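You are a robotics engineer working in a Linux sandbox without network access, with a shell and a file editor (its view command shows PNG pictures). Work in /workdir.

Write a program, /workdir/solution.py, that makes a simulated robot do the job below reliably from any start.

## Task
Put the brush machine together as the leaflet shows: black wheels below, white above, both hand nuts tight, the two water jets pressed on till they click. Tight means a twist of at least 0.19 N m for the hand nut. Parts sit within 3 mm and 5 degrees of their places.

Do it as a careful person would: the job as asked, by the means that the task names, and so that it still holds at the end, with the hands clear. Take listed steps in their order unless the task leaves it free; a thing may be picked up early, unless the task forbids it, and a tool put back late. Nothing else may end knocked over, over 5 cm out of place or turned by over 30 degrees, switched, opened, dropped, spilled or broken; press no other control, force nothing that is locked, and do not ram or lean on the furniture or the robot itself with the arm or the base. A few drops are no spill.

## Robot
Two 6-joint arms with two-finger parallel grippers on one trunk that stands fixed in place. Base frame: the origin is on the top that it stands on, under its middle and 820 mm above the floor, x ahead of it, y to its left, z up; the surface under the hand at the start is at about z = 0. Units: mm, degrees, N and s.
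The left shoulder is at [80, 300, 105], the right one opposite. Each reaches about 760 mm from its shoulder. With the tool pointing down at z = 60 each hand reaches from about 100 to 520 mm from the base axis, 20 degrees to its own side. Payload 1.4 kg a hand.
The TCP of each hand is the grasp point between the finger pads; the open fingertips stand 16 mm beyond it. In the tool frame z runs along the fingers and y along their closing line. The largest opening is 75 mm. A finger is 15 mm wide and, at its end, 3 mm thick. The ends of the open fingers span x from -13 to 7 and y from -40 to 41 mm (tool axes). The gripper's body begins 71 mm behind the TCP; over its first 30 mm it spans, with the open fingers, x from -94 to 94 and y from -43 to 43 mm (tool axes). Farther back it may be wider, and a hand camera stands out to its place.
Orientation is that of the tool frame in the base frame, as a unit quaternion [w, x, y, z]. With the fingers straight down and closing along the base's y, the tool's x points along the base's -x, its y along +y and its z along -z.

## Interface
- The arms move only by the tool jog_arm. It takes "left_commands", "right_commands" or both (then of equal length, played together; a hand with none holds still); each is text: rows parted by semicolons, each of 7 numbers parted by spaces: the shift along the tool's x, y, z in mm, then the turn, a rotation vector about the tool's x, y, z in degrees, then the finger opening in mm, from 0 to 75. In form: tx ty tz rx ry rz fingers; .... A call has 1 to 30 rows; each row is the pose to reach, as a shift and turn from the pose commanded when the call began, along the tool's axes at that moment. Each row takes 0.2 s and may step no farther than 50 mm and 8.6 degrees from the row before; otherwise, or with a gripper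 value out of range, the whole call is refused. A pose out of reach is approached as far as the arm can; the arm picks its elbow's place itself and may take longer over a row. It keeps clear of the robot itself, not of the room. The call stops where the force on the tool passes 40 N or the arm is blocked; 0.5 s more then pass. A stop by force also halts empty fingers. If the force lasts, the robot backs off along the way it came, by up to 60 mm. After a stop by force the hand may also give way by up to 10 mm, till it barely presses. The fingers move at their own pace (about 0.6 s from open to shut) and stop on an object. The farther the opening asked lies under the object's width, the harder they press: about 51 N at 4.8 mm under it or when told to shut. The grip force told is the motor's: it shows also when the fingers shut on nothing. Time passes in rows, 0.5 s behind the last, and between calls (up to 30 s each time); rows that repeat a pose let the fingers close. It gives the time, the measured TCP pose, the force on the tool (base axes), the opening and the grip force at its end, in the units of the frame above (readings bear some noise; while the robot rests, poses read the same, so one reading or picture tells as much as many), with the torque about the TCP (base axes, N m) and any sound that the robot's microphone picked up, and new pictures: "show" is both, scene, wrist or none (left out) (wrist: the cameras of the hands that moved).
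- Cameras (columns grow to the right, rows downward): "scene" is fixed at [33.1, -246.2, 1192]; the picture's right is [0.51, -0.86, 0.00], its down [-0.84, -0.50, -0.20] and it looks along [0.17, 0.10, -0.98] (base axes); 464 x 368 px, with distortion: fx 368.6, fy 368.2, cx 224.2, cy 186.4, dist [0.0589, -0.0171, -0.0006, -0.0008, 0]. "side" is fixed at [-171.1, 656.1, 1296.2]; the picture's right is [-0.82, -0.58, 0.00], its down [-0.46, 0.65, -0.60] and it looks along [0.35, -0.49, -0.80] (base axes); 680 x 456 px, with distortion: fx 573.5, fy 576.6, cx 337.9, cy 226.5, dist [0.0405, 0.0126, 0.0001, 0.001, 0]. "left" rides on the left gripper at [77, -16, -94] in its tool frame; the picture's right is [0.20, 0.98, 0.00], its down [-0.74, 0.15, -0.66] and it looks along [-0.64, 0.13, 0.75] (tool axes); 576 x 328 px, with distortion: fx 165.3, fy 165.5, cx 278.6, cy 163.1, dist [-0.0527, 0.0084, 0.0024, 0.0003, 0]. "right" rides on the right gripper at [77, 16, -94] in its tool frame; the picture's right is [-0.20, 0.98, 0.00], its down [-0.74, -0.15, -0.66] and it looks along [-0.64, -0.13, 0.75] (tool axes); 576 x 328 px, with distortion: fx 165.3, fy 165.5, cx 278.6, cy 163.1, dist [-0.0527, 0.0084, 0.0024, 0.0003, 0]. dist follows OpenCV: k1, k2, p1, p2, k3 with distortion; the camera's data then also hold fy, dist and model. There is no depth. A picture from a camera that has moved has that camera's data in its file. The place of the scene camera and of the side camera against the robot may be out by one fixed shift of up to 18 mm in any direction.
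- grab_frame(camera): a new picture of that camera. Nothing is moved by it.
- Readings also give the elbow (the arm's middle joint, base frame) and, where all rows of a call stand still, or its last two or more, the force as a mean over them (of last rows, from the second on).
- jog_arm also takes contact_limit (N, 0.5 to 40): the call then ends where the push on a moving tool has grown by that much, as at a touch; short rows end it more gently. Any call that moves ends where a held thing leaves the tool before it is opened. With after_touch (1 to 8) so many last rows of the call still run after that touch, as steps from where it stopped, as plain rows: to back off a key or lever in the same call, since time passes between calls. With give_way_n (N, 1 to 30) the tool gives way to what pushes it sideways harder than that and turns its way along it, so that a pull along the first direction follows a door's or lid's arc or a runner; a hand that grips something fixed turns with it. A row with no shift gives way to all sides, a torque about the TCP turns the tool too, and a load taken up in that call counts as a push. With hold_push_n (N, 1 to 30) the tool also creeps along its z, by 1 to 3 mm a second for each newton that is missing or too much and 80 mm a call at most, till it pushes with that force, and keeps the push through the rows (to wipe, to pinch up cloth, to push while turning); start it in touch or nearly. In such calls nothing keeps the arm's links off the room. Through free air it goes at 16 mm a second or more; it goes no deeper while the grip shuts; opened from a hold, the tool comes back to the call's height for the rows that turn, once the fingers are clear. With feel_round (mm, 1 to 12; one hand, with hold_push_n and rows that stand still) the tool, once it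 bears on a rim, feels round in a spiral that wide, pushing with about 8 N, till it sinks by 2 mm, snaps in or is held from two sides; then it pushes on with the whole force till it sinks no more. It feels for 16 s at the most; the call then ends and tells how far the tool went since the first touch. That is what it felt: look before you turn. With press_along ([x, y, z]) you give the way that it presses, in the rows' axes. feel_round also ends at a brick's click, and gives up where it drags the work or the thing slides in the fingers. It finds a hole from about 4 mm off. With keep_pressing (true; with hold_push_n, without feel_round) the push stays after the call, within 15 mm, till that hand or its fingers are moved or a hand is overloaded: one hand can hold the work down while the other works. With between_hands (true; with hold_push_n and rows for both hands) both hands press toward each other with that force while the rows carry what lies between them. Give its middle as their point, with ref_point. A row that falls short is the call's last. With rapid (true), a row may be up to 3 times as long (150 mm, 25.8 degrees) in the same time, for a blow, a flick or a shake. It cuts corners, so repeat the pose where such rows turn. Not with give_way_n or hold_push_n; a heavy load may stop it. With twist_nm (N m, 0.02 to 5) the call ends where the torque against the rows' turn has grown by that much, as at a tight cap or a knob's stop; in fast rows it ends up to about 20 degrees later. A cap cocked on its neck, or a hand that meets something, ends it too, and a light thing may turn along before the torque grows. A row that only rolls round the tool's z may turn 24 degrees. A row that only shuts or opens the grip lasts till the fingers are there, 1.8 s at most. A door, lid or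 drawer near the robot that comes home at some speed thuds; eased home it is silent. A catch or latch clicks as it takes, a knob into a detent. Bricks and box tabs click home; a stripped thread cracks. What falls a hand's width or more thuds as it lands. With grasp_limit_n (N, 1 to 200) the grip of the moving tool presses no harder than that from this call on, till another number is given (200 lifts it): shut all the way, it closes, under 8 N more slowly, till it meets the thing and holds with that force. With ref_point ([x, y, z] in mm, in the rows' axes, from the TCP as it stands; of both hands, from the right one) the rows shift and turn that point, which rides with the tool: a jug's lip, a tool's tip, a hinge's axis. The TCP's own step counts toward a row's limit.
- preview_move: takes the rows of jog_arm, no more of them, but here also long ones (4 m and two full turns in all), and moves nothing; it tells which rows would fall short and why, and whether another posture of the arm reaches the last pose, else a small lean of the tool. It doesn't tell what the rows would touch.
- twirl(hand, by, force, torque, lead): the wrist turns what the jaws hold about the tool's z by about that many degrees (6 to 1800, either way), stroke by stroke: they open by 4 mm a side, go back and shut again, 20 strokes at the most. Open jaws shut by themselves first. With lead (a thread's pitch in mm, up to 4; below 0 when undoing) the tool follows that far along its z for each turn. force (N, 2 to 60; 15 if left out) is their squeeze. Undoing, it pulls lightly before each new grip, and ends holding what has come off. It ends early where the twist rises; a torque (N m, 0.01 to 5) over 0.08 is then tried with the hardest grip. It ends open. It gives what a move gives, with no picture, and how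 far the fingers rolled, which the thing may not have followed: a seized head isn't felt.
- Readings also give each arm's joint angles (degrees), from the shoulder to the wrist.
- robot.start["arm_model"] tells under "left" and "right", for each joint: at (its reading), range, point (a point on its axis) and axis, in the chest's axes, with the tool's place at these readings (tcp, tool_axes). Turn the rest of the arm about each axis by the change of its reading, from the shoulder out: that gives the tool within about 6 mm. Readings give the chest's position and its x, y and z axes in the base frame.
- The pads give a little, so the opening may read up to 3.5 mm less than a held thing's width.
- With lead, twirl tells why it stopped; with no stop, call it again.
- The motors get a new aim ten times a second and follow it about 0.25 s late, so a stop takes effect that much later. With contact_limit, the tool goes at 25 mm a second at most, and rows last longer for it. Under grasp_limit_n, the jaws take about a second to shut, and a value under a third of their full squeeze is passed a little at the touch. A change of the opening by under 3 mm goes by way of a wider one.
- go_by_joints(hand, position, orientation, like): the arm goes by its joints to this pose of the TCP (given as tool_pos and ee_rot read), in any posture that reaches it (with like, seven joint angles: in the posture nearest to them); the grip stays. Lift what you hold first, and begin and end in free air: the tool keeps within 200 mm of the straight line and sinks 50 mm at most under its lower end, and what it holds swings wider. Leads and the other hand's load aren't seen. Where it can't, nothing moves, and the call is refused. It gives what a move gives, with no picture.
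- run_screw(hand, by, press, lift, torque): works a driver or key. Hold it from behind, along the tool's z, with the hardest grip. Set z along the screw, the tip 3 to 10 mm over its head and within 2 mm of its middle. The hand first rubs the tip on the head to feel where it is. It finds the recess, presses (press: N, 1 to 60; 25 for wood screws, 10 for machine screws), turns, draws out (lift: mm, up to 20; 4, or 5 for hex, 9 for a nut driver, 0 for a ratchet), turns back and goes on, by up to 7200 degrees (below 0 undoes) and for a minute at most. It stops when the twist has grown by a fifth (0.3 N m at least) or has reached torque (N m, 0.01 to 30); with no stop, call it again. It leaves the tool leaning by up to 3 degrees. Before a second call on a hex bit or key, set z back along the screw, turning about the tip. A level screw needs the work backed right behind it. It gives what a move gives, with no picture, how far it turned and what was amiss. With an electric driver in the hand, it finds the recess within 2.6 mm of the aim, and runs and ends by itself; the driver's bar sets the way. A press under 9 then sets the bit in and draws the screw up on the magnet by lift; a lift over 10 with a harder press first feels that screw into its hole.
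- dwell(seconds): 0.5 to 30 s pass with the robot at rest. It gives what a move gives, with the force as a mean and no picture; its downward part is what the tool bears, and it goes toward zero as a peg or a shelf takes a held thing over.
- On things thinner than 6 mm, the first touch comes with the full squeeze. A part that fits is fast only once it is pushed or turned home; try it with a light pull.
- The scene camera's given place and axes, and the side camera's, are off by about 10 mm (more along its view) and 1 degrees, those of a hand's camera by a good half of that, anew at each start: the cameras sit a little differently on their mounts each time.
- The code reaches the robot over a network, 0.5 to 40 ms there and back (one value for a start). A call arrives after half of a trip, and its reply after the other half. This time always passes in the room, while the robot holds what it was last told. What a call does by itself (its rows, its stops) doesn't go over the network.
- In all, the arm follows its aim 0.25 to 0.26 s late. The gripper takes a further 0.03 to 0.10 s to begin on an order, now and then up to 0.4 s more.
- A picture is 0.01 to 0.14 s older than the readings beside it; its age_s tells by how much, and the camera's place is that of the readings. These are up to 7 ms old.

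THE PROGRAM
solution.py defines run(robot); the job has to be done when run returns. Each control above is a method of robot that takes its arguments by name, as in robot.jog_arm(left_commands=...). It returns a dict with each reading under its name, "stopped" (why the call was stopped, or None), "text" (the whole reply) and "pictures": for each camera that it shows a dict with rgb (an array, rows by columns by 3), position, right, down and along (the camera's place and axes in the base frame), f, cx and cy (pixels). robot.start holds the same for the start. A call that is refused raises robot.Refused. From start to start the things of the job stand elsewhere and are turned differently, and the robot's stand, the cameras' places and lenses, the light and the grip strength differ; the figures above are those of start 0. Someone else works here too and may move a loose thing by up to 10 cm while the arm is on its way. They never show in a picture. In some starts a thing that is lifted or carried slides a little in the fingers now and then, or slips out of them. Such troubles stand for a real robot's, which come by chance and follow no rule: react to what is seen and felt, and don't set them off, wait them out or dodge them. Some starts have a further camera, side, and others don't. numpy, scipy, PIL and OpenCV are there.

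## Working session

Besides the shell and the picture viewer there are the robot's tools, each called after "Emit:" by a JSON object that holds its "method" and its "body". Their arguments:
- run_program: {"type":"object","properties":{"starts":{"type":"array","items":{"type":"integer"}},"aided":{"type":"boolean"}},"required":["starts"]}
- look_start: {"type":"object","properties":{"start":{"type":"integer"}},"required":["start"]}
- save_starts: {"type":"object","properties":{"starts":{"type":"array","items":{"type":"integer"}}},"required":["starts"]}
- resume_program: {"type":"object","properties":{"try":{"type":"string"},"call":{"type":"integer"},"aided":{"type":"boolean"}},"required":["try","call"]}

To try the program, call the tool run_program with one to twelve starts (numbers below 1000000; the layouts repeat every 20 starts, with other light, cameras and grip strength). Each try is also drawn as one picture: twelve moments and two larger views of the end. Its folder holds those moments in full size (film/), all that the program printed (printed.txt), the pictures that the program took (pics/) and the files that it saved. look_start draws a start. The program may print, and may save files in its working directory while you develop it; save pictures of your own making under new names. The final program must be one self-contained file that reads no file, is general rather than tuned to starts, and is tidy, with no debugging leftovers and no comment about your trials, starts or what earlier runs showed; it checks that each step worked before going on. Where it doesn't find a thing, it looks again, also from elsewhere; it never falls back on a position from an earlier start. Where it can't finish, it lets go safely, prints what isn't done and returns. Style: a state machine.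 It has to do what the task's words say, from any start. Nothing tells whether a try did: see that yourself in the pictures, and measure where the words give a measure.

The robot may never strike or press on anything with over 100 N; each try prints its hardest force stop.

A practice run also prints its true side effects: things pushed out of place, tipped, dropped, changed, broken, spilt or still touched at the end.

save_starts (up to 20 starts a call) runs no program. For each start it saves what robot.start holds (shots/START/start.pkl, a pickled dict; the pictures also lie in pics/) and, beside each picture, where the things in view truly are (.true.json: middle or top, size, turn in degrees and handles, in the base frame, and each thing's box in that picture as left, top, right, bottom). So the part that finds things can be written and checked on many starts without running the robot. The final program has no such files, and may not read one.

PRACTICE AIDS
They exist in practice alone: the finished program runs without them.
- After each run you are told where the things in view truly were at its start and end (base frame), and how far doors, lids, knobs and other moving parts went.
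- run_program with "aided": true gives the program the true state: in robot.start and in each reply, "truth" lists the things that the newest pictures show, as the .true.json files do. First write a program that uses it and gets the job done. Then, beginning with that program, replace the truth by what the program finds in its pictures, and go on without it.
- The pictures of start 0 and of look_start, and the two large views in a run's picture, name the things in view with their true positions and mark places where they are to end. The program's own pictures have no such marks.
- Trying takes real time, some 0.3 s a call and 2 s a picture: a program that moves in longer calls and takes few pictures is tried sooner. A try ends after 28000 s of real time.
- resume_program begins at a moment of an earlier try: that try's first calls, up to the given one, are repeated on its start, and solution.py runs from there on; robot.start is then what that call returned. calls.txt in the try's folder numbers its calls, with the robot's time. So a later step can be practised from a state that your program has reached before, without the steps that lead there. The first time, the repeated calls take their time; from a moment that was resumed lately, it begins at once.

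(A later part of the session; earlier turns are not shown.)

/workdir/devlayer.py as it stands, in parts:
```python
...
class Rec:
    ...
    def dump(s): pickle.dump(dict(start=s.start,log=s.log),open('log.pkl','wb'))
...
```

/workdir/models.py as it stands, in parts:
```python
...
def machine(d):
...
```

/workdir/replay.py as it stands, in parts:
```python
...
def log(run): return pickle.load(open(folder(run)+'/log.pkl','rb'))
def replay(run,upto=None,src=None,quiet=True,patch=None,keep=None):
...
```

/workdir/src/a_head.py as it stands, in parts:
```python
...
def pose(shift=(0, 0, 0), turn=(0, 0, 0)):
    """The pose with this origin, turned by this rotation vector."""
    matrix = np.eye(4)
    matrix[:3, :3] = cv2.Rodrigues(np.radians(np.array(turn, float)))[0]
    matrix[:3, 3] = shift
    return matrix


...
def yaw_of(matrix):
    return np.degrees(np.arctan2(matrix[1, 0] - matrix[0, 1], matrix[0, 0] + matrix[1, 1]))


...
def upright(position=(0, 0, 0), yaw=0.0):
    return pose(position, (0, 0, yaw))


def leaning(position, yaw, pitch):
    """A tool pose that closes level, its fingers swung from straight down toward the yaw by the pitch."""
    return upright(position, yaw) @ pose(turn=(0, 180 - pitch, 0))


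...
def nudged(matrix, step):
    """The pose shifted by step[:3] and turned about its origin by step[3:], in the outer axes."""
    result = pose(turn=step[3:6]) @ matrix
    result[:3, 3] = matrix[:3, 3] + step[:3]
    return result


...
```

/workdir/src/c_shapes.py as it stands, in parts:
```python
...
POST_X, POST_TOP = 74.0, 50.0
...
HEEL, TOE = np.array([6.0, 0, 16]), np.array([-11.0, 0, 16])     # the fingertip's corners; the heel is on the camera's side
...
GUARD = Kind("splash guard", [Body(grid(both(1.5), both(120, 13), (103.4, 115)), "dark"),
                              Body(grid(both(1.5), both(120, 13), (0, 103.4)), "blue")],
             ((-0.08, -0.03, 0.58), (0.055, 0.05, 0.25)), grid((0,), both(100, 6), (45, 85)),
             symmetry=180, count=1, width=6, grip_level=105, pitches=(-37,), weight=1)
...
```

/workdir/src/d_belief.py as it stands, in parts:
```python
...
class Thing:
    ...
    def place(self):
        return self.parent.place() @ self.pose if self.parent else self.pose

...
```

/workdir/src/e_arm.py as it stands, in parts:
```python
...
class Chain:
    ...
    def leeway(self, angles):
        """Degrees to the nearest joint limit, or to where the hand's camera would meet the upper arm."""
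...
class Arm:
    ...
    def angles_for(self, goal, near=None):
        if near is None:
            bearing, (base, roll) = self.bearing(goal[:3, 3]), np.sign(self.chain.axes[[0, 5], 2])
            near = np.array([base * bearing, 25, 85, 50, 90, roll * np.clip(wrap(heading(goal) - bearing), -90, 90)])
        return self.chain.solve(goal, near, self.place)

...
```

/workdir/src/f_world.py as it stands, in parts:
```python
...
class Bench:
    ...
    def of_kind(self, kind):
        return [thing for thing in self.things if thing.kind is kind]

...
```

```bash
cd /workdir && cat src/i_job.py; cat t.sh; cat calls.py; cat replay.py; cat devlayer.py; ls runs
```

```text
# ---------------------------------------------------------------------------
# The job, as a state machine. Each state is a method that gives the next state.
# ---------------------------------------------------------------------------

TROUBLES_PER_STEP = 9

# Where the hands look at the machine from: the place in its axes, the yaw and the pitch.
MACHINE_VIEWS = {"right": (((-95, 0, 170), 10, 22), ((-115, 0, 80), 10, 25), ((-105, 95, 120), 35, 25), ((-40, -140, 170), 30, 28)),
                 "left": (((-45, 235, 70), -50, 25), ((-110, 185, 60), -40, 25))}
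GUARD_VIEW = ((-45, 190, 110), -40, 40)


class State(Enum):
    PREPARE = auto()      # unfold the arms and find where their cameras sit
    LOCATE = auto()       # find the machine base
    SURVEY = auto()       # find the parts
    CHOOSE = auto()       # take up the leaflet's next step and plan it
    SEARCH = auto()       # look for a part that is missing
    PICK = auto()
    SET_DOWN = auto()     # stand the part on the table, for the other arm or a fresh grip
    BRING = auto()
    LOWER = auto()
    PRESS = auto()
    SCREW = auto()
    RELEASE = auto()
    VERIFY = auto()       # see where on its guide the part has ended
    RECOVER = auto()      # get the hand free after a trouble
    INSPECT = auto()      # look over the finished machine
    FINISH = auto()
    DONE = auto()


class Job:
    def __init__(self, robot):
        self.robot, self.bench = robot, Bench(robot)
        self.planner = Planner(self.bench)
        self.hands = {arm: Hand(self.bench, arm) for arm in (self.bench.right, self.bench.left)}
        self.to_do, self.mounted = leaflet(), {}
        self.plan = self.home = self.seat = self.stroke = self.last_seen = None
        self.located, self.fastened, self.troubles, self.relays = False, False, 0, 0

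    @property
    def step(self):
        return self.to_do[0]

    @property
    def hand(self):
        return self.hands[self.plan.arm]

    def run(self):
        state = State.PREPARE
        while state is not State.DONE:
            try:
                state = getattr(self, state.name.lower())()
            except (Trouble, self.robot.Refused) as trouble:
                state = self.after(state, trouble)

    def after(self, state, trouble):
        """The state that follows a trouble."""
        print(f"{state.name.lower()}: {trouble}")
        self.troubles += 1
        if isinstance(trouble, Lost):
            self.forget(trouble.thing)
        for arm in self.hands:
            arm.in_step = False
        if state in (State.PREPARE, State.LOCATE, State.SURVEY, State.INSPECT):
            return state if self.troubles < TROUBLES_PER_STEP else State.FINISH
        return State.RECOVER if self.troubles < TROUBLES_PER_STEP + 3 else State.FINISH

    def forget(self, thing):
        if thing is self.bench.machine:
            self.located = False
        else:
            self.last_seen = thing.place()[:3, 3]
            self.bench.things.remove(thing)

    def view_machine(self, arm, offset, yaw, pitch):
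        bench, frame = self.bench, self.bench.machine.place()
        if not bench.other(arm).held:
            bench.park(bench.other(arm))
        return bench.view_from(arm, apply(frame, offset), yaw_of(frame) + yaw, pitch, bench.machine)

    # Getting ready

    def prepare(self):
        for arm in self.hands:
            arm.move(nudged(arm.place(), (0, 0, 25, 0, -8, 0)))
            arm.move(arm.rest_pose)
            arm.synchronise()
            arm.move(leaning((480, arm.rest_pose[1, 3], 330), 0, 65 + 2 * self.troubles))
            self.bench.calibrate_camera(arm)
            arm.move(arm.rest_pose)
        return State.LOCATE

    def locate(self):
        bench = self.bench
        for arm in self.hands:
            bench.park(arm)
        overlooking = [name for name in ("scene", "side") if name in self.robot.start["pictures"]]
        camera = overlooking[self.troubles % len(overlooking)]
        if not bench.find_machine(View(self.robot.grab_frame(camera=camera)["pictures"][camera])):
            raise Trouble("the machine base is not in sight")
        for arm in self.hands:
            shares = [self.view_machine(arm, *view)[1].get(bench.machine, 0) for view in MACHINE_VIEWS[arm.side]]
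            if np.mean(shares) < SEEN:
                raise Trouble(f"the {arm.side} camera does not show the machine base")
        self.located = True
        return State.SURVEY

    def survey(self):
        bench = self.bench
        views = {bench.left: ((280, 300, 0), (400, 300, 0)), bench.right: ((290, -450, -10), (360, -470, 25), (370, -440, -45))}
        for arm, places in views.items():
            bench.park(bench.other(arm))
            for x, y, yaw in places:
                view, _ = bench.view_from(arm, (x, y, 150), yaw, 12)
                for kind in PARTS:
                    while len(bench.of_kind(kind)) < kind.count and bench.find(arm, view, kind, (x + 50, y), 260):
                        pass
                bench.look(arm, view=view)
        return State.CHOOSE

    # One step

    def choose(self):
        self.plan = None
        if self.troubles >= TROUBLES_PER_STEP:
            return State.FINISH
        if not self.located:
            return State.LOCATE
        if not self.to_do:
            return State.INSPECT
        parts = [part for part in self.bench.of_kind(self.step.kind) if part not in self.mounted.values()]
        if len(parts) < sum(step.kind is self.step.kind for step in self.to_do):
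            return State.SEARCH
        self.plan = self.planner.plan(self.step, [part for part in parts if part.parent] or parts, self.relays)
        return State.PICK

    def search(self):
        """Look on the part's guide if it had got there, then where it was last seen, then ever farther from there."""
        bench, step = self.bench, self.step
        arm, views = (bench.left, [GUARD_VIEW]) if step.kind is GUARD else (bench.right, MACHINE_VIEWS["right"][:3])
        for view in views if self.seat is not None else ():
            part = bench.find_on_guide(arm, self.view_machine(arm, *view)[0], step)
            if part:
                self.plan = Plan(part, arm, None, True)
                return State.VERIFY
        spots = grid((240, 340, 440), span(480, 120))
        centre = np.array([340.0, 0]) if self.last_seen is None else self.last_seen[:2]
        for number, spot in enumerate([centre, centre, *sorted(spots, key=lambda spot: norm(spot - centre))]):
            arm = bench.left if spot[1] > 50 else bench.right
            bench.park(bench.other(arm))
            yaw = arm.bearing(spot) + 35 * (number == 1) * np.sign(arm.stand[1] - spot[1])
            view, _ = bench.view_from(arm, apply(upright((*spot, 140), yaw), (-45, 0, 0)), yaw, 12)
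            if bench.find(arm, view, step.kind, spot, 200, (BOARD, TABLE)):
                bench.look(arm, view=view)
                return State.CHOOSE
        self.troubles += TROUBLES_PER_STEP // 2
        raise Trouble(f"the {step.kind.name} is nowhere to be seen")

    def pick(self):
        part, arm, grasp, direct = self.plan
        on_guide = part.parent is not None
        self.bench.park(self.bench.other(arm))
        self.seat = pose(self.step.seat) if on_guide else None
        self.fastened, arm.heard = False, ""
        self.hand.grip(part, grasp)
        if on_guide:
            self.choose_seat(yaw_of(inverse(self.bench.machine.place()) @ part.place()))
            return State.LOWER
        self.home = part.place()
        self.hand.lift()
        return State.BRING if direct else State.SET_DOWN

    def set_down(self):
        part, arm = self.plan.part, self.plan.arm
        placed = None if part.kind is GUARD else self.planner.stopover_for(arm, part, inverse(part.pose))
        self.seat = None
        self.relays += 1
        self.troubles += self.relays > 2
        self.hand.set_down(self.home if placed is None else placed)
        return State.CHOOSE

    def choose_seat(self, yaw=None):
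        arm, step = self.plan.arm, self.step
        grasp = inverse(arm.held.pose)
        if step.kind is NUT:
            self.stroke = self.planner.stroke_for(arm, step, grasp)
            yaw = self.stroke[0] - 25 if yaw is None else yaw
        elif yaw is None:
            placed = self.planner.seat_for(arm, step, grasp)[1]
            if placed is None:
                raise Trouble(f"the {step.kind.name} cannot be brought to its place")
            yaw = yaw_of(inverse(self.bench.machine.place()) @ placed)
        self.seat = upright(step.seat, yaw)

    def bring(self):
        bench, hand, step = self.bench, self.hand, self.step
        self.choose_seat()
        bench.travel(hand.arm, hand.over(self.seat, step.mouth + 15))
        if step.kind is GUARD:
            hand.watcher = bench.other(hand.arm)
            self.view_machine(hand.watcher, *GUARD_VIEW)
        if hand.check_hold().get(bench.machine, 1) < 0.5 * SEEN:
            raise Lost(bench.machine, "is not where it was")
        hand.line_up(self.seat, step.mouth + 5)
        return State.LOWER

    def lower(self):
        self.hand.sink(self.seat, self.step.end)
        self.hand.check_hold()
        self.hand.check_guide(self.seat)
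        self.hand.sink(self.seat, self.step.end)
        return {JET: State.PRESS, NUT: State.SCREW}.get(self.step.kind, State.RELEASE)

    def press(self):
        self.hand.press(self.seat)
        self.fastened = True
        return State.RELEASE

    def screw(self):
        self.hand.screw(self.step, *self.stroke)
        self.fastened = True
        self.hand.draw_back(NUT)
        return State.VERIFY

    def release(self):
        part = self.hand.let_go()
        turned = yaw_of(inverse(self.bench.machine.place()) @ part.pose)
        part.restart(upright(self.step.seat, turned), resting(part.kind, 0.5, 0.5), self.bench.machine)
        self.hand.draw_back(part.kind)
        return State.VERIFY

    def verify(self):
        bench, step, part = self.bench, self.step, self.plan.part
        part.loosen((0.5, 0.5, 1.5, 0.7, 0.7, 1))
        share = bench.look(self.hand.watcher or self.plan.arm)[1].get(part, 0)
        self.hand.watcher = None
        if share < SEEN:
            raise Lost(part, "is not on its seat")
        miss = gap(part.pose, pose(step.seat))
        if part.kind.aside(miss) > 6 or abs(miss[2]) > 4 or tilt_of(part.pose) > 5 or (part.kind in (JET, NUT) and not self.fastened):
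            raise Trouble(f"the {part.kind.name} does not sit right")
        self.mounted[self.to_do.pop(0)] = part
        self.seat = self.last_seen = None
        self.troubles = self.relays = 0
        return State.CHOOSE

    def recover(self):
        if not self.plan:
            return State.CHOOSE
        hand, part = self.hand, self.plan.part
        hand.watcher = None
        hand.arm.synchronise()
        if hand.gripping():
            near = self.seat is not None and norm(gap(hand.over(self.seat, 0), hand.arm.place())[:2]) < 30
            if near and not hand.withdraw(self.seat, self.step.mouth + 15):
                return State.RELEASE
            again = self.troubles % 2 or part.kind is GUARD
            return State.BRING if again and self.plan.direct and self.located and self.troubles < TROUBLES_PER_STEP else State.SET_DOWN
        if hand.arm.held:
            self.forget(hand.let_go())
        hand.arm.fingers(part.kind.opening)
        self.plan = None
        hand.draw_back(part.kind)
        return State.CHOOSE

    # The end

    def inspect(self):
        """Look over the machine. A part that is in sight, but found in none of the pictures, is named as not done."""
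        supports = [self.view_machine(self.bench.right, *view)[1] for view in MACHINE_VIEWS["right"][:3]]
        for step, part in self.mounted.items():
            if max((shares[part] for shares in supports if part in shares), default=1) < 0.5 * SEEN:
                self.to_do.append(step)
        return State.FINISH

    def finish(self):
        for arm in self.hands:
            try:
                self.bench.park(arm)
            except (Trouble, self.robot.Refused) as trouble:
                print(f"finish: {trouble}")
        print("Not done: " + ", ".join(step.kind.name for step in self.to_do) if self.to_do else "The brush machine is together.")
        return State.DONE


def run(robot):
    Job(robot).run()
#!/bin/bash
# t.sh run from to [exclude]
awk -v a=${2:-0} -v b=${3:-99999} '($1+0>=a && $1+0<=b)' runs/$1/trace.txt | grep -vE "${4:-^$}" | sed -E 's/ +/ /g; s/\[ /[/g; s/\. / /g; s/\.\]/]/g; s/ \]/]/g; s/(look [lr]) .*(.{0}) \| /\1 \2| /' | cut -c1-${W:-170}
import sys,numpy as np
from replay import log
np.set_printoptions(precision=1,suppress=True,linewidth=200)
L=log(sys.argv[1])['log']; a,b=int(sys.argv[2]),int(sys.argv[3]); h=sys.argv[4] if len(sys.argv)>4 else 'right'
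for n in range(a,min(b,len(L))+1):
    nm,k,e=L[n-1]
    rows=len(k.get(h+'_commands','').split(';'))
    o={x:v for x,v in k.items() if 'commands' not in x}
    print(n,nm,rows,o if nm!='go_by_joints' else '',*( [e['clock'],np.array(e[h+'_tool_pos']),'F',np.array(e[h+'_ft_force']),'T',e[h+'_wrist_torque'],'w',e[h+'_grip_width'],e[h+'_finger_force'],e['stopped']] if h+'_tool_pos' in e else []),*[ (t['name'][:8],t['centre'],t['yaw'],t['tilt']) for t in e.get('truth') or [] if len(sys.argv)>5 and sys.argv[5] in t['name']])
"""replay(run, upto=None, src=None): re-run a try's program on its logged replies. Gives the namespace and the looks."""
import sys, pickle, glob, os, io, contextlib, numpy as np, cv2
from tools import sheet, save
class Done(BaseException): pass
class Replay:
    class Refused(Exception): pass
    def __init__(s,L,upto): s.start=L['start']; s.L=L['log']; s.n=0; s.upto=upto or len(s.L)
    def __getattr__(s,name):
        def call(**kw):
            if s.n>=min(s.upto,len(s.L)): raise Done
            nm,k,e=s.L[s.n]; s.n+=1
            if nm!=name: print('DIVERGED at',s.n,nm,name,file=sys.stderr); raise Done
            if 'refused' in e: raise s.Refused(e['refused'])
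            e=dict(e)
            if e.get('pictures'): e['pictures']={c:{**p,'rgb':cv2.imdecode(np.frombuffer(p['rgb'],np.uint8),1)} for c,p in e['pictures'].items()}
            return e
        return call
def folder(run): return sorted(glob.glob(f'/workdir/runs/{run}'))[0]
def log(run): return pickle.load(open(folder(run)+'/log.pkl','rb'))
def replay(run,upto=None,src=None,quiet=True,patch=None,keep=None):
    path=src or folder(run)+'/solution.py'; G={}
    exec(compile(open(path).read(),path,'exec'),G)
    R=Replay(log(run),upto); looks={}; G['looks']=looks
    old=G['Bench'].look
    def look(b,arm,*a,**k):
        r=old(b,arm,*a,**k); view=r[0]
        if keep is None or R.n in keep: looks[R.n]=dict(view=view,names=[t.kind.name for t in b.in_sight(arm,view)],pairs=[(t.kind.shape,t.seen_from(arm.camera)[0]) for t in b.in_sight(arm,view)],hand=(getattr(b,'hands_in_view',None) or b.hand_in_view)(arm),camera=arm.camera.place(),tool=arm.place())
        return r
    G['Bench'].look=look
    init=G['Job'].__init__
    def ini(j,*a): G['J']=j; init(j,*a)
    G['Job'].__init__=ini
    if patch: patch(G)
    G['Rec'].dump=lambda s:None
    cwd=os.getcwd(); os.chdir('/workdir/tmp')
    try:
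        with contextlib.redirect_stdout(io.StringIO() if quiet else sys.stdout): G['run'](R)
    except Done: pass
    os.chdir(cwd)
    return G
def overlay(G,view,pairs,scene=(),scale=2,crop=None,gamma=.7,marks=True):
    im=(255*(view.rgb/255)**gamma).astype(np.uint8); im=cv2.resize(im,None,fx=scale,fy=scale,interpolation=cv2.INTER_CUBIC)
    for e,(s,T) in zip(G['outlines'](view,pairs,scene),pairs) if marks else ():
        if not len(e.points): continue
        px=G['edge_pixels'](view,e,T)[0]; nr,way,m=G['match_edges'](view,e,T,1)
        for p,w,mm in zip(px,way,m):
            cv2.circle(im,tuple(np.round(((p+.5)*scale-.5)*4).astype(int)),4,(0,255,0) if abs(w)<1.2 and mm>.25 else (255,0,255),-1,cv2.LINE_AA,2)
    if crop: im=im[int(crop[1]*scale):int(crop[3]*scale),int(crop[0]*scale):int(crop[2]*scale)]
    return im
def show(G,ns,name='v.png',cols=2,**k):
    sheet(name,[(n,overlay(G,G['looks'][n]['view'],G['looks'][n]['pairs'],G['looks'][n]['hand'],**k)) for n in ns],cols)
def raw(run,ns,name='v.png',cols=2,scale=2,crop=None,gamma=.7):
    L=log(run)['log']; it=[]
    for n in ns:
        p=list(L[n-1][2]['pictures'].values())[0]; im=cv2.imdecode(np.frombuffer(p['rgb'],np.uint8),1)
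        it.append((n,(255*(im/255)**gamma).astype(np.uint8)))
    sheet(name,it,cols,scale,crop)
if __name__=='__main__':
    ns=[int(x) for x in sys.argv[2].split(',')]; opt=eval('dict(%s)'%(sys.argv[3] if len(sys.argv)>3 else ''))
    if opt.pop('raw',0): raw(sys.argv[1],ns,**opt)
    else: show(replay(sys.argv[1],max(ns)+1,keep=ns),ns,**opt)
# ----- development layer -----
import pickle, time, traceback, functools, os
np.set_printoptions(precision=1, suppress=True, linewidth=200)
NAMES={'brush machine base':MACHINE,'splash pan':PAN,'sole brush':SOLE,'splash guard':GUARD,'black brush wheel':BLACK_WHEEL,'white brush wheel':WHITE_WHEEL,'spacer ring':SPACER,'clamp disc':DISC,'hand nut':NUT,'water jet':JET}
class Rec:
    def __init__(s,robot):
        s._r=robot; s.start=robot.start; s.Refused=robot.Refused; s.log=[]; s.clock=0; s.truth=robot.start.get('truth')
    def __getattr__(s,name):
        def call(**kw):
            try: r=getattr(s._r,name)(**kw)
            except s.Refused as x: s.log.append((name,kw,{'refused':str(x)})); raise
            e=dict(r); e.pop('text',None)
            if r.get('pictures'): e['pictures']={c:{**p,'rgb':cv2.imencode('.png',np.asarray(p['rgb']))[1].tobytes()} for c,p in r['pictures'].items()}
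            s.log.append((name,kw,e)); s.clock=r.get('clock',s.clock)
            if r.get('truth'): s.truth=r['truth']
            extra={k:v for k,v in r.items() if 'reach' in k or not k.startswith(('left','right','chest','stopped')) and k not in('clock','text','pictures','truth','stopped','taken')}
            if extra or r.get('stopped'): say('   !!',r.get('stopped'),extra)
            return r
        return call
    def dump(s): pickle.dump(dict(start=s.start,log=s.log),open('log.pkl','wb'))
REC=None
LINES=[]
def say(*a): LINES.append(' '.join(['%d %.0f'%(len(REC.log),REC.clock),*map(str,a)]))
def vs_truth(t):
    c=apply(t.place(),(0,0,30.5 if t.kind is MACHINE else {PAN:8.5,SOLE:18,NUT:11}.get(t.kind,t.kind.height/2)))
    T=[x for x in REC.truth or [] if NAMES.get(x['name']) is t.kind]
    if not T: return '-'
    x=min(T,key=lambda x:norm(c-x['centre'])); d=c-x['centre']
    return '%s%s%s'%(d,' y%.1f'%wrap(yaw_of(t.place())-x['yaw']-(0 if t.kind is NUT else 90),t.kind.symmetry) if t.kind.symmetry else '',' t%.1f/%s'%(tilt_of(t.place()),x['tilt']) if x['tilt'] or tilt_of(t.place())>1 else '')
def trace(cls,name,fmt=None,before=False):
    f=getattr(cls,name)
    @functools.wraps(f)
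    def g(s,*a,**k):
        if before: say('>',name,*[getattr(x,'side',None) or getattr(getattr(x,'kind',x),'name','') for x in a])
        r=f(s,*a,**k)
        t=fmt(s,r,*a,**k) if fmt else None
        if t is not None: say(' ',name,t)
        return r
    setattr(cls,name,g)
def short(t): return ''.join(w[:3] for w in t.kind.name.split())
def look_fmt(b,r,arm,lead=None,view=None):
    sup=r[1]; m=[t for t in (lead,arm.held,b.machine) if t in sup]
    return arm.side[0]+' '+' '.join('%s:%.2f'%(short(t),v) for t,v in sup.items())+' | '+' '.join(short(t)+vs_truth(t) for t in dict.fromkeys(m))
def force(arm): return 'F%s w%.1f'%(np.array(arm.reply[arm.side+'_ft_force']),arm.width)
def tr(name): return [(x['centre'],x['yaw'],x['tilt']) for x in REC.truth or [] if name in x['name']]
def near_truth(t):
    T=[x for x in REC.truth or [] if NAMES.get(x['name']) is t.kind]
    if not T: return ''
    x=min(T,key=lambda x:norm(apply(t.place(),(0,0,t.kind.height/2))-x['centre'])); return 'T%s y%s t%s'%(np.array(x['centre']),x['yaw'],x['tilt'])
def install():
    global print
    trace(Bench,'look',look_fmt)
    trace(Bench,'find',lambda b,r,arm,view,kind,*a,**k:kind.name+(' %s %s'%(r.place()[:3,3],vs_truth(r)) if r else ' -'))
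    trace(Bench,'calibrate_camera',lambda b,r,arm:gap(arm.camera.pose,arm.stated_mount))
    trace(Arm,'fingers',lambda a,r,o:'%s %s'%(o,force(a)))
    for n in ('lower','stir'): trace(Hand,n,lambda j,r,seat,h,*a,**k:'to %.1f %s h %.1f off %s %s %s'%(h,a or k or '',j.height(seat),gap(j.arm.held.place(),j.bench.machine.place()@seat),force(j.arm),near_truth(j.arm.held)))
    trace(Hand,'swing',lambda j,r,nut,grasp,a,b,*c,**k:'%.0f>%.0f at %.1f h %.1f tw %.2f %s %s'%(a,b,j.hand_yaw(grasp),nut.pose[2,3]-111,j.twist(),force(j.arm),near_truth(nut)) if k else None)
    trace(Bench,'retrace',lambda b,r,arm,v,t,*a:'MOVED '+short(t) if r else None)
    trace(Arm,'settle',lambda a,r,goal,**k:'%s droop %s'%(gap(a.place(),goal),a.droop*10))
    trace(Planner,'plan',lambda p,r,*a:'%s %s direct %s at %s head %.0f pitch %.0f q %s'%(short(r.part),r.arm.side,r.direct,r.part.place()[:3,3],heading(r.part.place()@r.grasp),180-tilt_of(r.grasp),r.arm.angles_for(r.part.place()@r.grasp).round()))
    trace(Planner,'stroke_for',lambda p,r,*a:np.array(r))
    for st in State:
        if st is not State.DONE: trace(Job,st.name.lower(),None,True)
    real=print
    def both(*a): say('TROUBLE',*a); real('%d %.0f'%(len(REC.log),REC.clock),*a)
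    print=both
def run(robot):
    global REC
    REC=Rec(robot); install(); t=time.process_time()
    try: dev_run(REC)
    except Exception: print(traceback.format_exc()[-500:])
    finally:
        REC.dump(); say('cpu %.0f'%(time.process_time()-t)); open('trace.txt','w').write('\n'.join(LINES)+'\n')
def which(robot):
    p=[x for x in robot.start['truth'] if x['name']=='splash pan'][0]['centre']
    return min(PANS,key=lambda k:norm(np.array(PANS[k])-p[:2]))
PANS={0: [478.0, 343.0], 1: [470.0, 346.0], 2: [449.0, 336.0], 3: [430.0, 329.0], 4: [443.0, 335.0], 5: [463.0, 325.0], 7: [456.0, 341.0], 8: [480.0, 327.0], 9: [439.0, 337.0], 10: [473.0, 339.0], 11: [470.0, 325.0], 12: [442.0, 332.0], 13: [428.0, 326.0], 14: [440.0, 339.0], 15: [456.0, 330.0], 17: [459.0, 319.0], 18: [456.0, 333.0], 19: [464.0, 340.0]}
002_start0
003_start0
004_start1
004_start10
004_start14
004_start4
005_start1
005_start10
005_start4
006_start1
006_start14
006_start4
007_start1
007_start14
007_start2
007_start3
007_start5
007_start7
007_start8
007_start9
008_start1
008_start10
008_start14
008_start2
008_start3
008_start4
008_start5
008_start7
008_start8
008_start9
009_start1
009_start10
009_start2
009_start4
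009_start5
009_start9
010_start20
010_start21
010_start22
010_start23
010_start24
010_start25
010_start27
010_start28
010_start29
010_start30
010_start34
010_start41
```

```bash
cd /workdir && W=200 ./t.sh 010_start27 0 200 | head -50; python3 - <<'E'
from replay import *
L=log('010_start27')
print([(n+1,k.get('camera')) for n,(nm,k,e) in enumerate(L['log']) if nm=='grab_frame' and k['camera'] in('scene','side')])
print([(t['name'],t['centre'],t['yaw']) for t in L['start']['truth'] if 'base' in t['name']])
E
```

```text
0 0 > prepare
5 8 fingers 75.0 F[-3.4 1.5 -3] w75.1
7 10 fingers 45 F[-3 0.5 -3.7] w45.0
9 11 fingers 20 F[-6.8 1.6 -6.4] w19.9
11 12 fingers 75.0 F[-4.3 2.1 -4.5] w75.3
12 12 calibrate_camera [-14.2 -3.1 12.2 0.1 -0.3 -0]
18 23 fingers 75.0 F[-4.4 -1.1 -4.9] w75.0
20 24 fingers 45 F[-4.8 -2.1 -5.3] w45.0
22 25 fingers 20 F[-5.2 -1.3 -6.4] w19.9
24 28 fingers 75.0 F[0 -0.1 0.2] w74.8
25 28 calibrate_camera [-5.5 1.6 -0.2 0.1 -0.3 -0.1]
26 30 > locate
28 30 look r | macbas[62.5 -83.7 -0.5] y-89.8
29 30 look r | macbas[62.7 -83.5 -0.5] y-89.9
30 30 look r | macbas[62.7 -83.5 -0.5] y-89.9
31 30 look r | macbas[62.7 -83.5 -0.5] y-89.9
31 30 TROUBLE locate: the right camera does not show the machine base
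31 30 > locate
33 30 look r | macbas[72.5 -88.3 -0.5] y74.9
34 30 look r | macbas[72.5 -88.3 -0.5] y74.9
35 30 look r | macbas[72.5 -88.3 -0.5] y74.9
36 30 look r | macbas[72.5 -88.3 -0.5] y74.9
36 30 TROUBLE locate: the right camera does not show the machine base
36 30 > locate
38 30 look r | macbas[75 -88.2 -0.5] y79.8
39 30 look r | macbas[75 -88.2 -0.5] y79.8
40 30 look r | macbas[75 -88.2 -0.5] y79.8
41 30 look r | macbas[75 -88.2 -0.5] y79.8
41 30 TROUBLE locate: the right camera does not show the machine base
41 30 > locate
43 30 look r | macbas[73.9 -93.9 -0.5] y77.6
44 30 look r | macbas[73.9 -93.9 -0.5] y77.6
45 30 look r | macbas[72.7 -95.5 -0.5] y74.7
46 30 look r | macbas[72.7 -95.5 -0.5] y74.7
46 30 TROUBLE locate: the right camera does not show the machine base
46 30 > locate
48 30 look r | macbas[74.2 -95.3 -0.5] y79.7
49 30 look r | macbas[74.2 -95.3 -0.5] y79.7
50 30 look r | macbas[74.2 -95.3 -0.5] y79.7
51 30 look r | macbas[74.2 -95.3 -0.5] y79.7
51 30 TROUBLE locate: the right camera does not show the machine base
51 30 > locate
53 30 look r | macbas[72.3 -99.3 -0.5] y77.5
54 30 look r | macbas[72.3 -99.3 -0.5] y77.5
55 30 look r | macbas[72.3 -99.3 -0.5] y77.5
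56 30 look r | macbas[72.3 -99.3 -0.5] y77.5
56 30 TROUBLE locate: the right camera does not show the machine base
56 30 > locate
58 30 look r | macbas[64 -95.8 -0.5] y88.7
59 30 look r | macbas[64 -95.8 -0.5] y88.7
[(27, 'scene'), (32, 'side'), (37, 'scene'), (42, 'side'), (47, 'scene'), (52, 'side'), (57, 'scene'), (62, 'side'), (67, 'scene')]
[('brush machine base', [355.0, -169.0, 113.0], -91.0)]
```

```bash
cd /workdir && python3 replay.py 010_start27 27,32 "raw=1,scale=1.5,cols=2,gamma=1"
```

```text
(no output)
```

View /workdir/tmp/v.png

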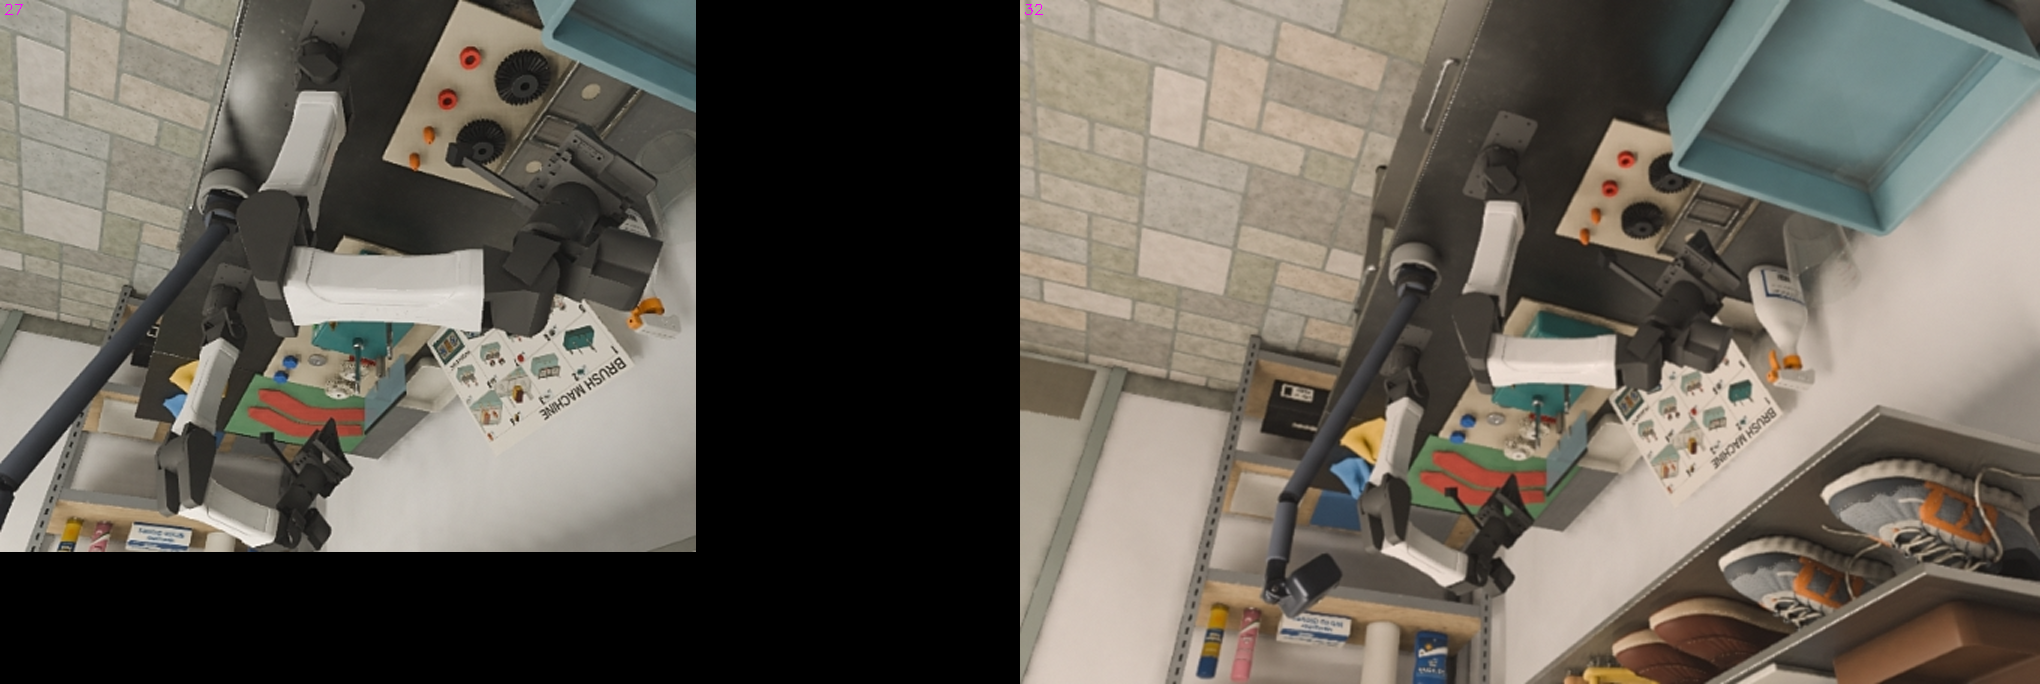

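```bash
cd /workdir && grep -n "TROUBLE" runs/010_start22/trace.txt | head -5; grep -n "TROUBLE" runs/010_start25/trace.txt | head; for s in 20 21 23 24 28 29 30 34 41; do grep "plan splgua" runs/010_start$s/trace.txt | cut -c1-150; done; cat g3.py
```

```text
719:894 1801 TROUBLE choose: the splash guard cannot be taken from where it seems to be
727:897 1806 TROUBLE choose: the splash guard cannot be taken from where it seems to be
735:900 1809 TROUBLE choose: the splash guard cannot be taken from where it seems to be
743:903 1812 TROUBLE choose: the splash guard cannot be taken from where it seems to be
751:906 1814 TROUBLE choose: the splash guard cannot be taken from where it seems to be
243:268 567 TROUBLE pick: the black wheel is not where it was
697:853 1794 TROUBLE choose: the splash guard cannot be taken from where it seems to be
705:856 1800 TROUBLE choose: the splash guard cannot be taken from where it seems to be
713:859 1803 TROUBLE choose: the splash guard cannot be taken from where it seems to be
721:862 1806 TROUBLE choose: the splash guard cannot be taken from where it seems to be
729:865 1808 TROUBLE choose: the splash guard cannot be taken from where it seems to be
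737:868 1811 TROUBLE choose: the splash guard cannot be taken from where it seems to be
745:871 1813 TROUBLE choose: the splash guard cannot be taken from where it seems to be
753:874 1816 TROUBLE choose: the splash guard cannot be taken from where it seems to be
761:877 1819 TROUBLE choose: the splash guard cannot be taken from where it seems to be
757 1647   plan splgua right direct True at [ 516.4 -462.6   11.8] head 90 pitch 37 q [ -13.   45.   55.   69.  128. -104.]
768 1673   plan splgua right direct True at [ 516.2 -463.1   11. ] head 90 pitch 37 q [ -13.   45.   54.   70.  128. -104.]
857 1889   plan splgua right direct True at [ 524.6 -464.6   11.9] head 90 pitch 37 q [ -12.   49.   47.   76.  129. -112.]
883 1951   plan splgua right direct True at [ 524.8 -469.4   11.7] head 89 pitch 37 q [ -13.   45.   54.   71.  129. -113.]
844 1816   plan splgua right direct True at [ 525.8 -464.4   11.9] head 90 pitch 37 q [ -14.   48.   49.   74.  127. -101.]
851 1916   plan splgua right direct True at [ 513.6 -472.4   11.9] head 89 pitch 37 q [ -14.   44.   56.   68.  127. -104.]
821 1730   plan splgua right direct True at [ 520.6 -474.5   11.8] head 90 pitch 37 q [ -14.   48.   50.   73.  126. -104.]
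778 1711   plan splgua right direct True at [ 509.7 -472.8   11.8] head 89 pitch 37 q [ -13.   41.   60.   64.  129. -107.]
798 1715   plan splgua right direct True at [ 522.4 -470.7   11.9] head 90 pitch 37 q [ -14.   48.   49.   74.  125. -110.]
890 1922   plan splgua right direct True at [ 520.7 -471.9   11.9] head 90 pitch 37 q [ -14.   48.   50.   73.  126. -106.]
816 1732   plan splgua right direct True at [ 526.1 -463.7   11.9] head 90 pitch 37 q [ -12.   49.   48.   76.  129. -112.]
from tools import load
exec(compile(open('/workdir/solution.py').read().split('# ----- development layer')[0],'s','exec'))
np.set_printoptions(precision=0,suppress=True,linewidth=200)
class R: start=load(1)
b=Bench(R); a=b.right
for pitch in (-28,-31,-34,-37,-40):
  for off in (-85,):
    print('pitch',pitch)
    for name,base,yaws in (('pick',(519,-466,12),(90,)),('seat',(428,-166,82),(-90,))):
      for h in ((0,45) if name=='pick' else (0,25,50,65)):
        s=''
        for lean in (0,3,6,9):
            T=pose(np.add(base,(0,0,h)),(0,-lean,0))@upright(yaw=yaws[0])@leaning((off,0,103),0,pitch)@pose(-TOE)
            q=a.angles_for(T); s+=' | %5.1f %s'%(a.chain.leeway(q),q)
        print(name,h,s)
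```

```bash
cd /workdir && cat > g4.py <<'E'
import sys
from replay import *
np.set_printoptions(precision=0,suppress=True,linewidth=200)
run,n=sys.argv[1],int(sys.argv[2])
G=replay(run,n,keep=[]); globals().update({k:v for k,v in G.items() if not k.startswith('__')})
b=J.bench; a=b.right; print(a.chain.limits.T, a.errors[:6])
g=b.of_kind(GUARD)[0]; print(g.place()[:3,3],yaw_of(g.place()))
pickle.dump((a.errors,g.place(),b.machine.place()),open('tmp/g4_%s.pkl'%run,'wb'))
for pitch in (-31,-37,-43):
  print('pitch',pitch)
  for name,base in (('pick',upright(g.place()[:3,3],90)),('seat',b.machine.place()@upright((POST_X,0,0),-90))):
      for h in ((0,20,45) if name=='pick' else (0,25,50,65)):
        s=''
        for lean in (0,4,8,12):
            T=nudged(base@leaning((-85,0,105),0,pitch)@pose(-TOE),(0,0,h,0,-lean,0))
            q=a.angles_for(T); s+=' | %5.1f %s'%(a.chain.leeway(q),q)
        print(name,h,s)
E
timeout 550 python3 g4.py 010_start22 894
```

```text
894 1801 [[-148.  -88.    2.  -88.    2. -118.]
 [ 173.  118.  175.   88.  178.  118.]] [ 0.1  0.2  0.2 -7.2  0.4 -2.4]Traceback (most recent call last):
  File "/workdir/g4.py", line 7, in <module>
    g=b.of_kind(GUARD)[0]; print(g.place()[:3,3],yaw_of(g.place()))
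      ~~~~~~~~~~~~~~~~^^^
IndexError: list index out of range
```

```bash
cd /workdir && W=200 ./t.sh 010_start22 888 899 | head -20;  timeout 550 python3 g4.py 010_start22 893
```

```text
888 1795 swing -26>-27 at -24.3 h 0.3 tw 0.38 F[-1.9 -3.6 0.2] w33.9 T[354 -241 205] y-25.0 t0
889 1796 swing -27>-29 at -25.2 h 0.3 tw 0.79 F[-3.1 -7.2 0.1] w33.9 T[354 -241 205] y-25.0 t0
891 1798 fingers 55.0 F[4.1 1.8 2] w54.9
893 1801 > verify
894 1801 look r | macbas[21.8 1.3 -0.2] y0.4
894 1801 > choose
894 1801 TROUBLE choose: the splash guard cannot be taken from where it seems to be
894 1801 > recover
894 1801 > choose
894 1801 > search
897 1806 look r | 
897 1806 find splash guard [544 -464 12] [25 2 -0.5] y0.4
897 1806 look r | 
897 1806 > choose
897 1806 TROUBLE choose: the splash guard cannot be taken from where it seems to be
897 1806 > recover
897 1806 > choose
897 1806 > search
893 1801 [[-148.  -88.    2.  -88.    2. -118.]
 [ 173.  118.  175.   88.  178.  118.]] [ 0.1  0.2  0.2 -7.2  0.4 -2.4]
893 1801 [ 543.7 -464.1   11.9] 0.5073466438376477
893 1801 pitch -31
893 1801 pick 0  | -90.0 None |   0.8 [ -15.1   56.7   30.2   87.2  118.8 -104.3] |  11.2 [ -15.3   49.8   43.7   76.8  117.7 -104.3] |  13.8 [ -15.5   44.9   52.9   68.6  116.7 -104.2]
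893 1801 pick 20  | -90.0 None | -90.0 None |   4.6 [ -15.3   52.    34.9   83.4  117.7 -104.3] |  13.8 [ -15.5   46.    46.5   73.9  116.7 -104.2]
893 1801 pick 45  | -90.0 None | -90.0 None | -90.0 None |   5.8 [ -15.5   49.    35.2   82.2  116.7 -104.2]
893 1801 seat 0  |  -1.1 [ 12.8  29.9  60.2  89.1  59.  107.3] |   5.1 [ 13.   26.2  66.   82.9  59.9 107.4] |  10.5 [ 13.3  22.8  71.4  77.   60.9 107.5] |  10.5 [ 13.6  19.6  76.5  71.2  61.9 107.5]
893 1801 seat 25  |  -8.3 [ 12.7  32.2  50.5  96.3  59.  107.3] |  -1.7 [ 13.   28.   57.4  89.7  59.9 107.4] |   4.6 [ 13.3  24.2  63.5  83.4  60.9 107.5] |  10.5 [ 13.6  20.7  69.1  77.4  61.9 107.5]
893 1801 seat 50  | -17.6 [ 12.7  36.8  36.7 105.6  59.  107.2] |  -9.6 [ 13.   31.3  46.2  97.6  59.9 107.4] |  -2.7 [ 13.3  26.7  53.8  90.7  60.9 107.5] |   3.8 [ 13.5  22.7  60.4  84.2  61.9 107.5]
893 1801 seat 65  | -28.1 [ 12.7  44.5  18.6 116.1  59.  107.2] | -15.7 [ 13.   34.6  36.8 103.7  59.9 107.4] |  -7.7 [ 13.2  29.1  46.4  95.7  60.9 107.5] |  -0.6 [ 13.5  24.5  54.1  88.6  61.9 107.5]
893 1801 pitch -37
893 1801 pick 0  |  -2.4 [ -13.3   60.4   26.2   90.4  125.8 -103.6] |   8.5 [ -13.5   52.8   40.8   79.5  124.9 -103.6] |  14.5 [ -13.7   48.    50.1   71.1  123.9 -103.5] |  14.6 [ -13.9   44.    57.6   63.7  123.  -103.4]
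893 1801 pick 20  | -90.0 None |   1.7 [ -13.5   55.4   31.4   86.3  124.9 -103.6] |  11.4 [ -13.7   49.    43.6   76.6  123.9 -103.5] |  14.6 [ -13.9   44.5   52.3   68.6  123.  -103.4]
893 1801 pick 45  | -90.0 None | -90.0 None |   2.7 [ -13.7   52.5   31.4   85.3  123.9 -103.5] |  12.4 [ -13.9   46.2   43.6   75.6  123.  -103.4]
893 1801 seat 0  |   3.6 [ 10.9  28.1  66.   84.4  52.9 106. ] |   9.4 [ 11.1  24.9  71.   78.6  53.7 106.1] |  11.8 [ 11.3  21.9  75.8  72.9  54.6 106.2] |  11.9 [ 11.5  19.   80.3  67.3  55.4 106.1]
893 1801 seat 25  |  -3.0 [ 10.9  29.7  57.9  91.   52.9 106. ] |   3.1 [ 11.1  26.2  63.5  84.9  53.7 106.1] |   8.9 [ 11.3  22.9  68.7  79.1  54.6 106.2] |  11.9 [ 11.5  19.8  73.6  73.3  55.4 106.1]
893 1801 seat 50  | -10.7 [ 10.9  32.6  47.3  98.7  52.9 106. ] |  -4.0 [ 11.1  28.4  54.1  92.   53.7 106.1] |   2.3 [ 11.3  24.7  60.2  85.7  54.6 106.1] |   8.3 [ 11.5  21.3  65.7  79.7  55.4 106.1]
893 1801 seat 65  | -16.4 [ 10.8  35.5  38.7 104.4  52.9 106. ] |  -8.9 [ 11.   30.6  47.1  96.9  53.7 106.1] |  -2.2 [ 11.3  26.4  54.1  90.2  54.6 106.1] |   4.2 [ 11.5  22.6  60.3  83.8  55.4 106.1]
893 1801 pitch -43
893 1801 pick 0  |   6.5 [ -12.    55.6   38.8   81.5  131.8 -103.2] |  14.7 [ -12.1   50.8   47.9   73.3  131.  -103.2] |  15.0 [ -12.3   47.    55.2   65.9  130.2 -103. ] |  15.1 [ -12.4   43.8   61.5   59.1  129.3 -102.9]
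893 1801 pick 20  |  -0.5 [ -12.    58.2   29.3   88.5  131.8 -103.2] |   9.3 [ -12.1   51.9   41.5   78.7  131.  -103.2] |  15.0 [ -12.3   47.5   50.    70.8  130.2 -103. ] |  15.1 [ -12.4   43.8   56.9   63.6  129.3 -102.9]
893 1801 pick 45  | -90.0 None |   0.3 [ -12.1   55.5   28.9   87.7  131.  -103.2] |  10.2 [ -12.3   49.1   41.2   77.8  130.2 -103. ] |  15.1 [ -12.4   44.7   49.8   69.9  129.3 -102.9]
893 1801 seat 0  |   8.1 [  9.2  26.9  71.3  79.9  46.8 105. ] |  12.9 [  9.4  24.2  75.6  74.4  47.5 105.1] |  12.9 [  9.5  21.5  79.8  68.9  48.2 105.1] |  13.0 [  9.7  19.   83.8  63.5  48.9 105. ]
893 1801 seat 25  |   1.9 [  9.2  27.9  64.1  86.1  46.8 105. ] |   7.6 [  9.3  24.9  68.9  80.4  47.5 105. ] |  13.0 [  9.5  22.   73.3  74.8  48.2 105. ] |  13.0 [  9.7  19.3  77.6  69.3  48.9 105. ]
893 1801 seat 50  |  -5.0 [  9.2  29.8  55.4  93.   46.8 105. ] |   1.0 [  9.3  26.4  60.8  87.   47.5 105. ] |   6.8 [  9.5  23.3  65.8  81.2  48.2 105. ] |  12.6 [  9.6  20.4  70.5  75.4  48.9 105. ]
893 1801 seat 65  |  -9.7 [  9.2  31.6  48.9  97.7  46.8 105. ] |  -3.3 [  9.3  27.9  55.   91.3  47.5 105. ] |   2.8 [  9.5  24.5  60.5  85.2  48.2 105. ] |   8.7 [  9.6  21.4  65.6  79.3  48.9 104.9]
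```

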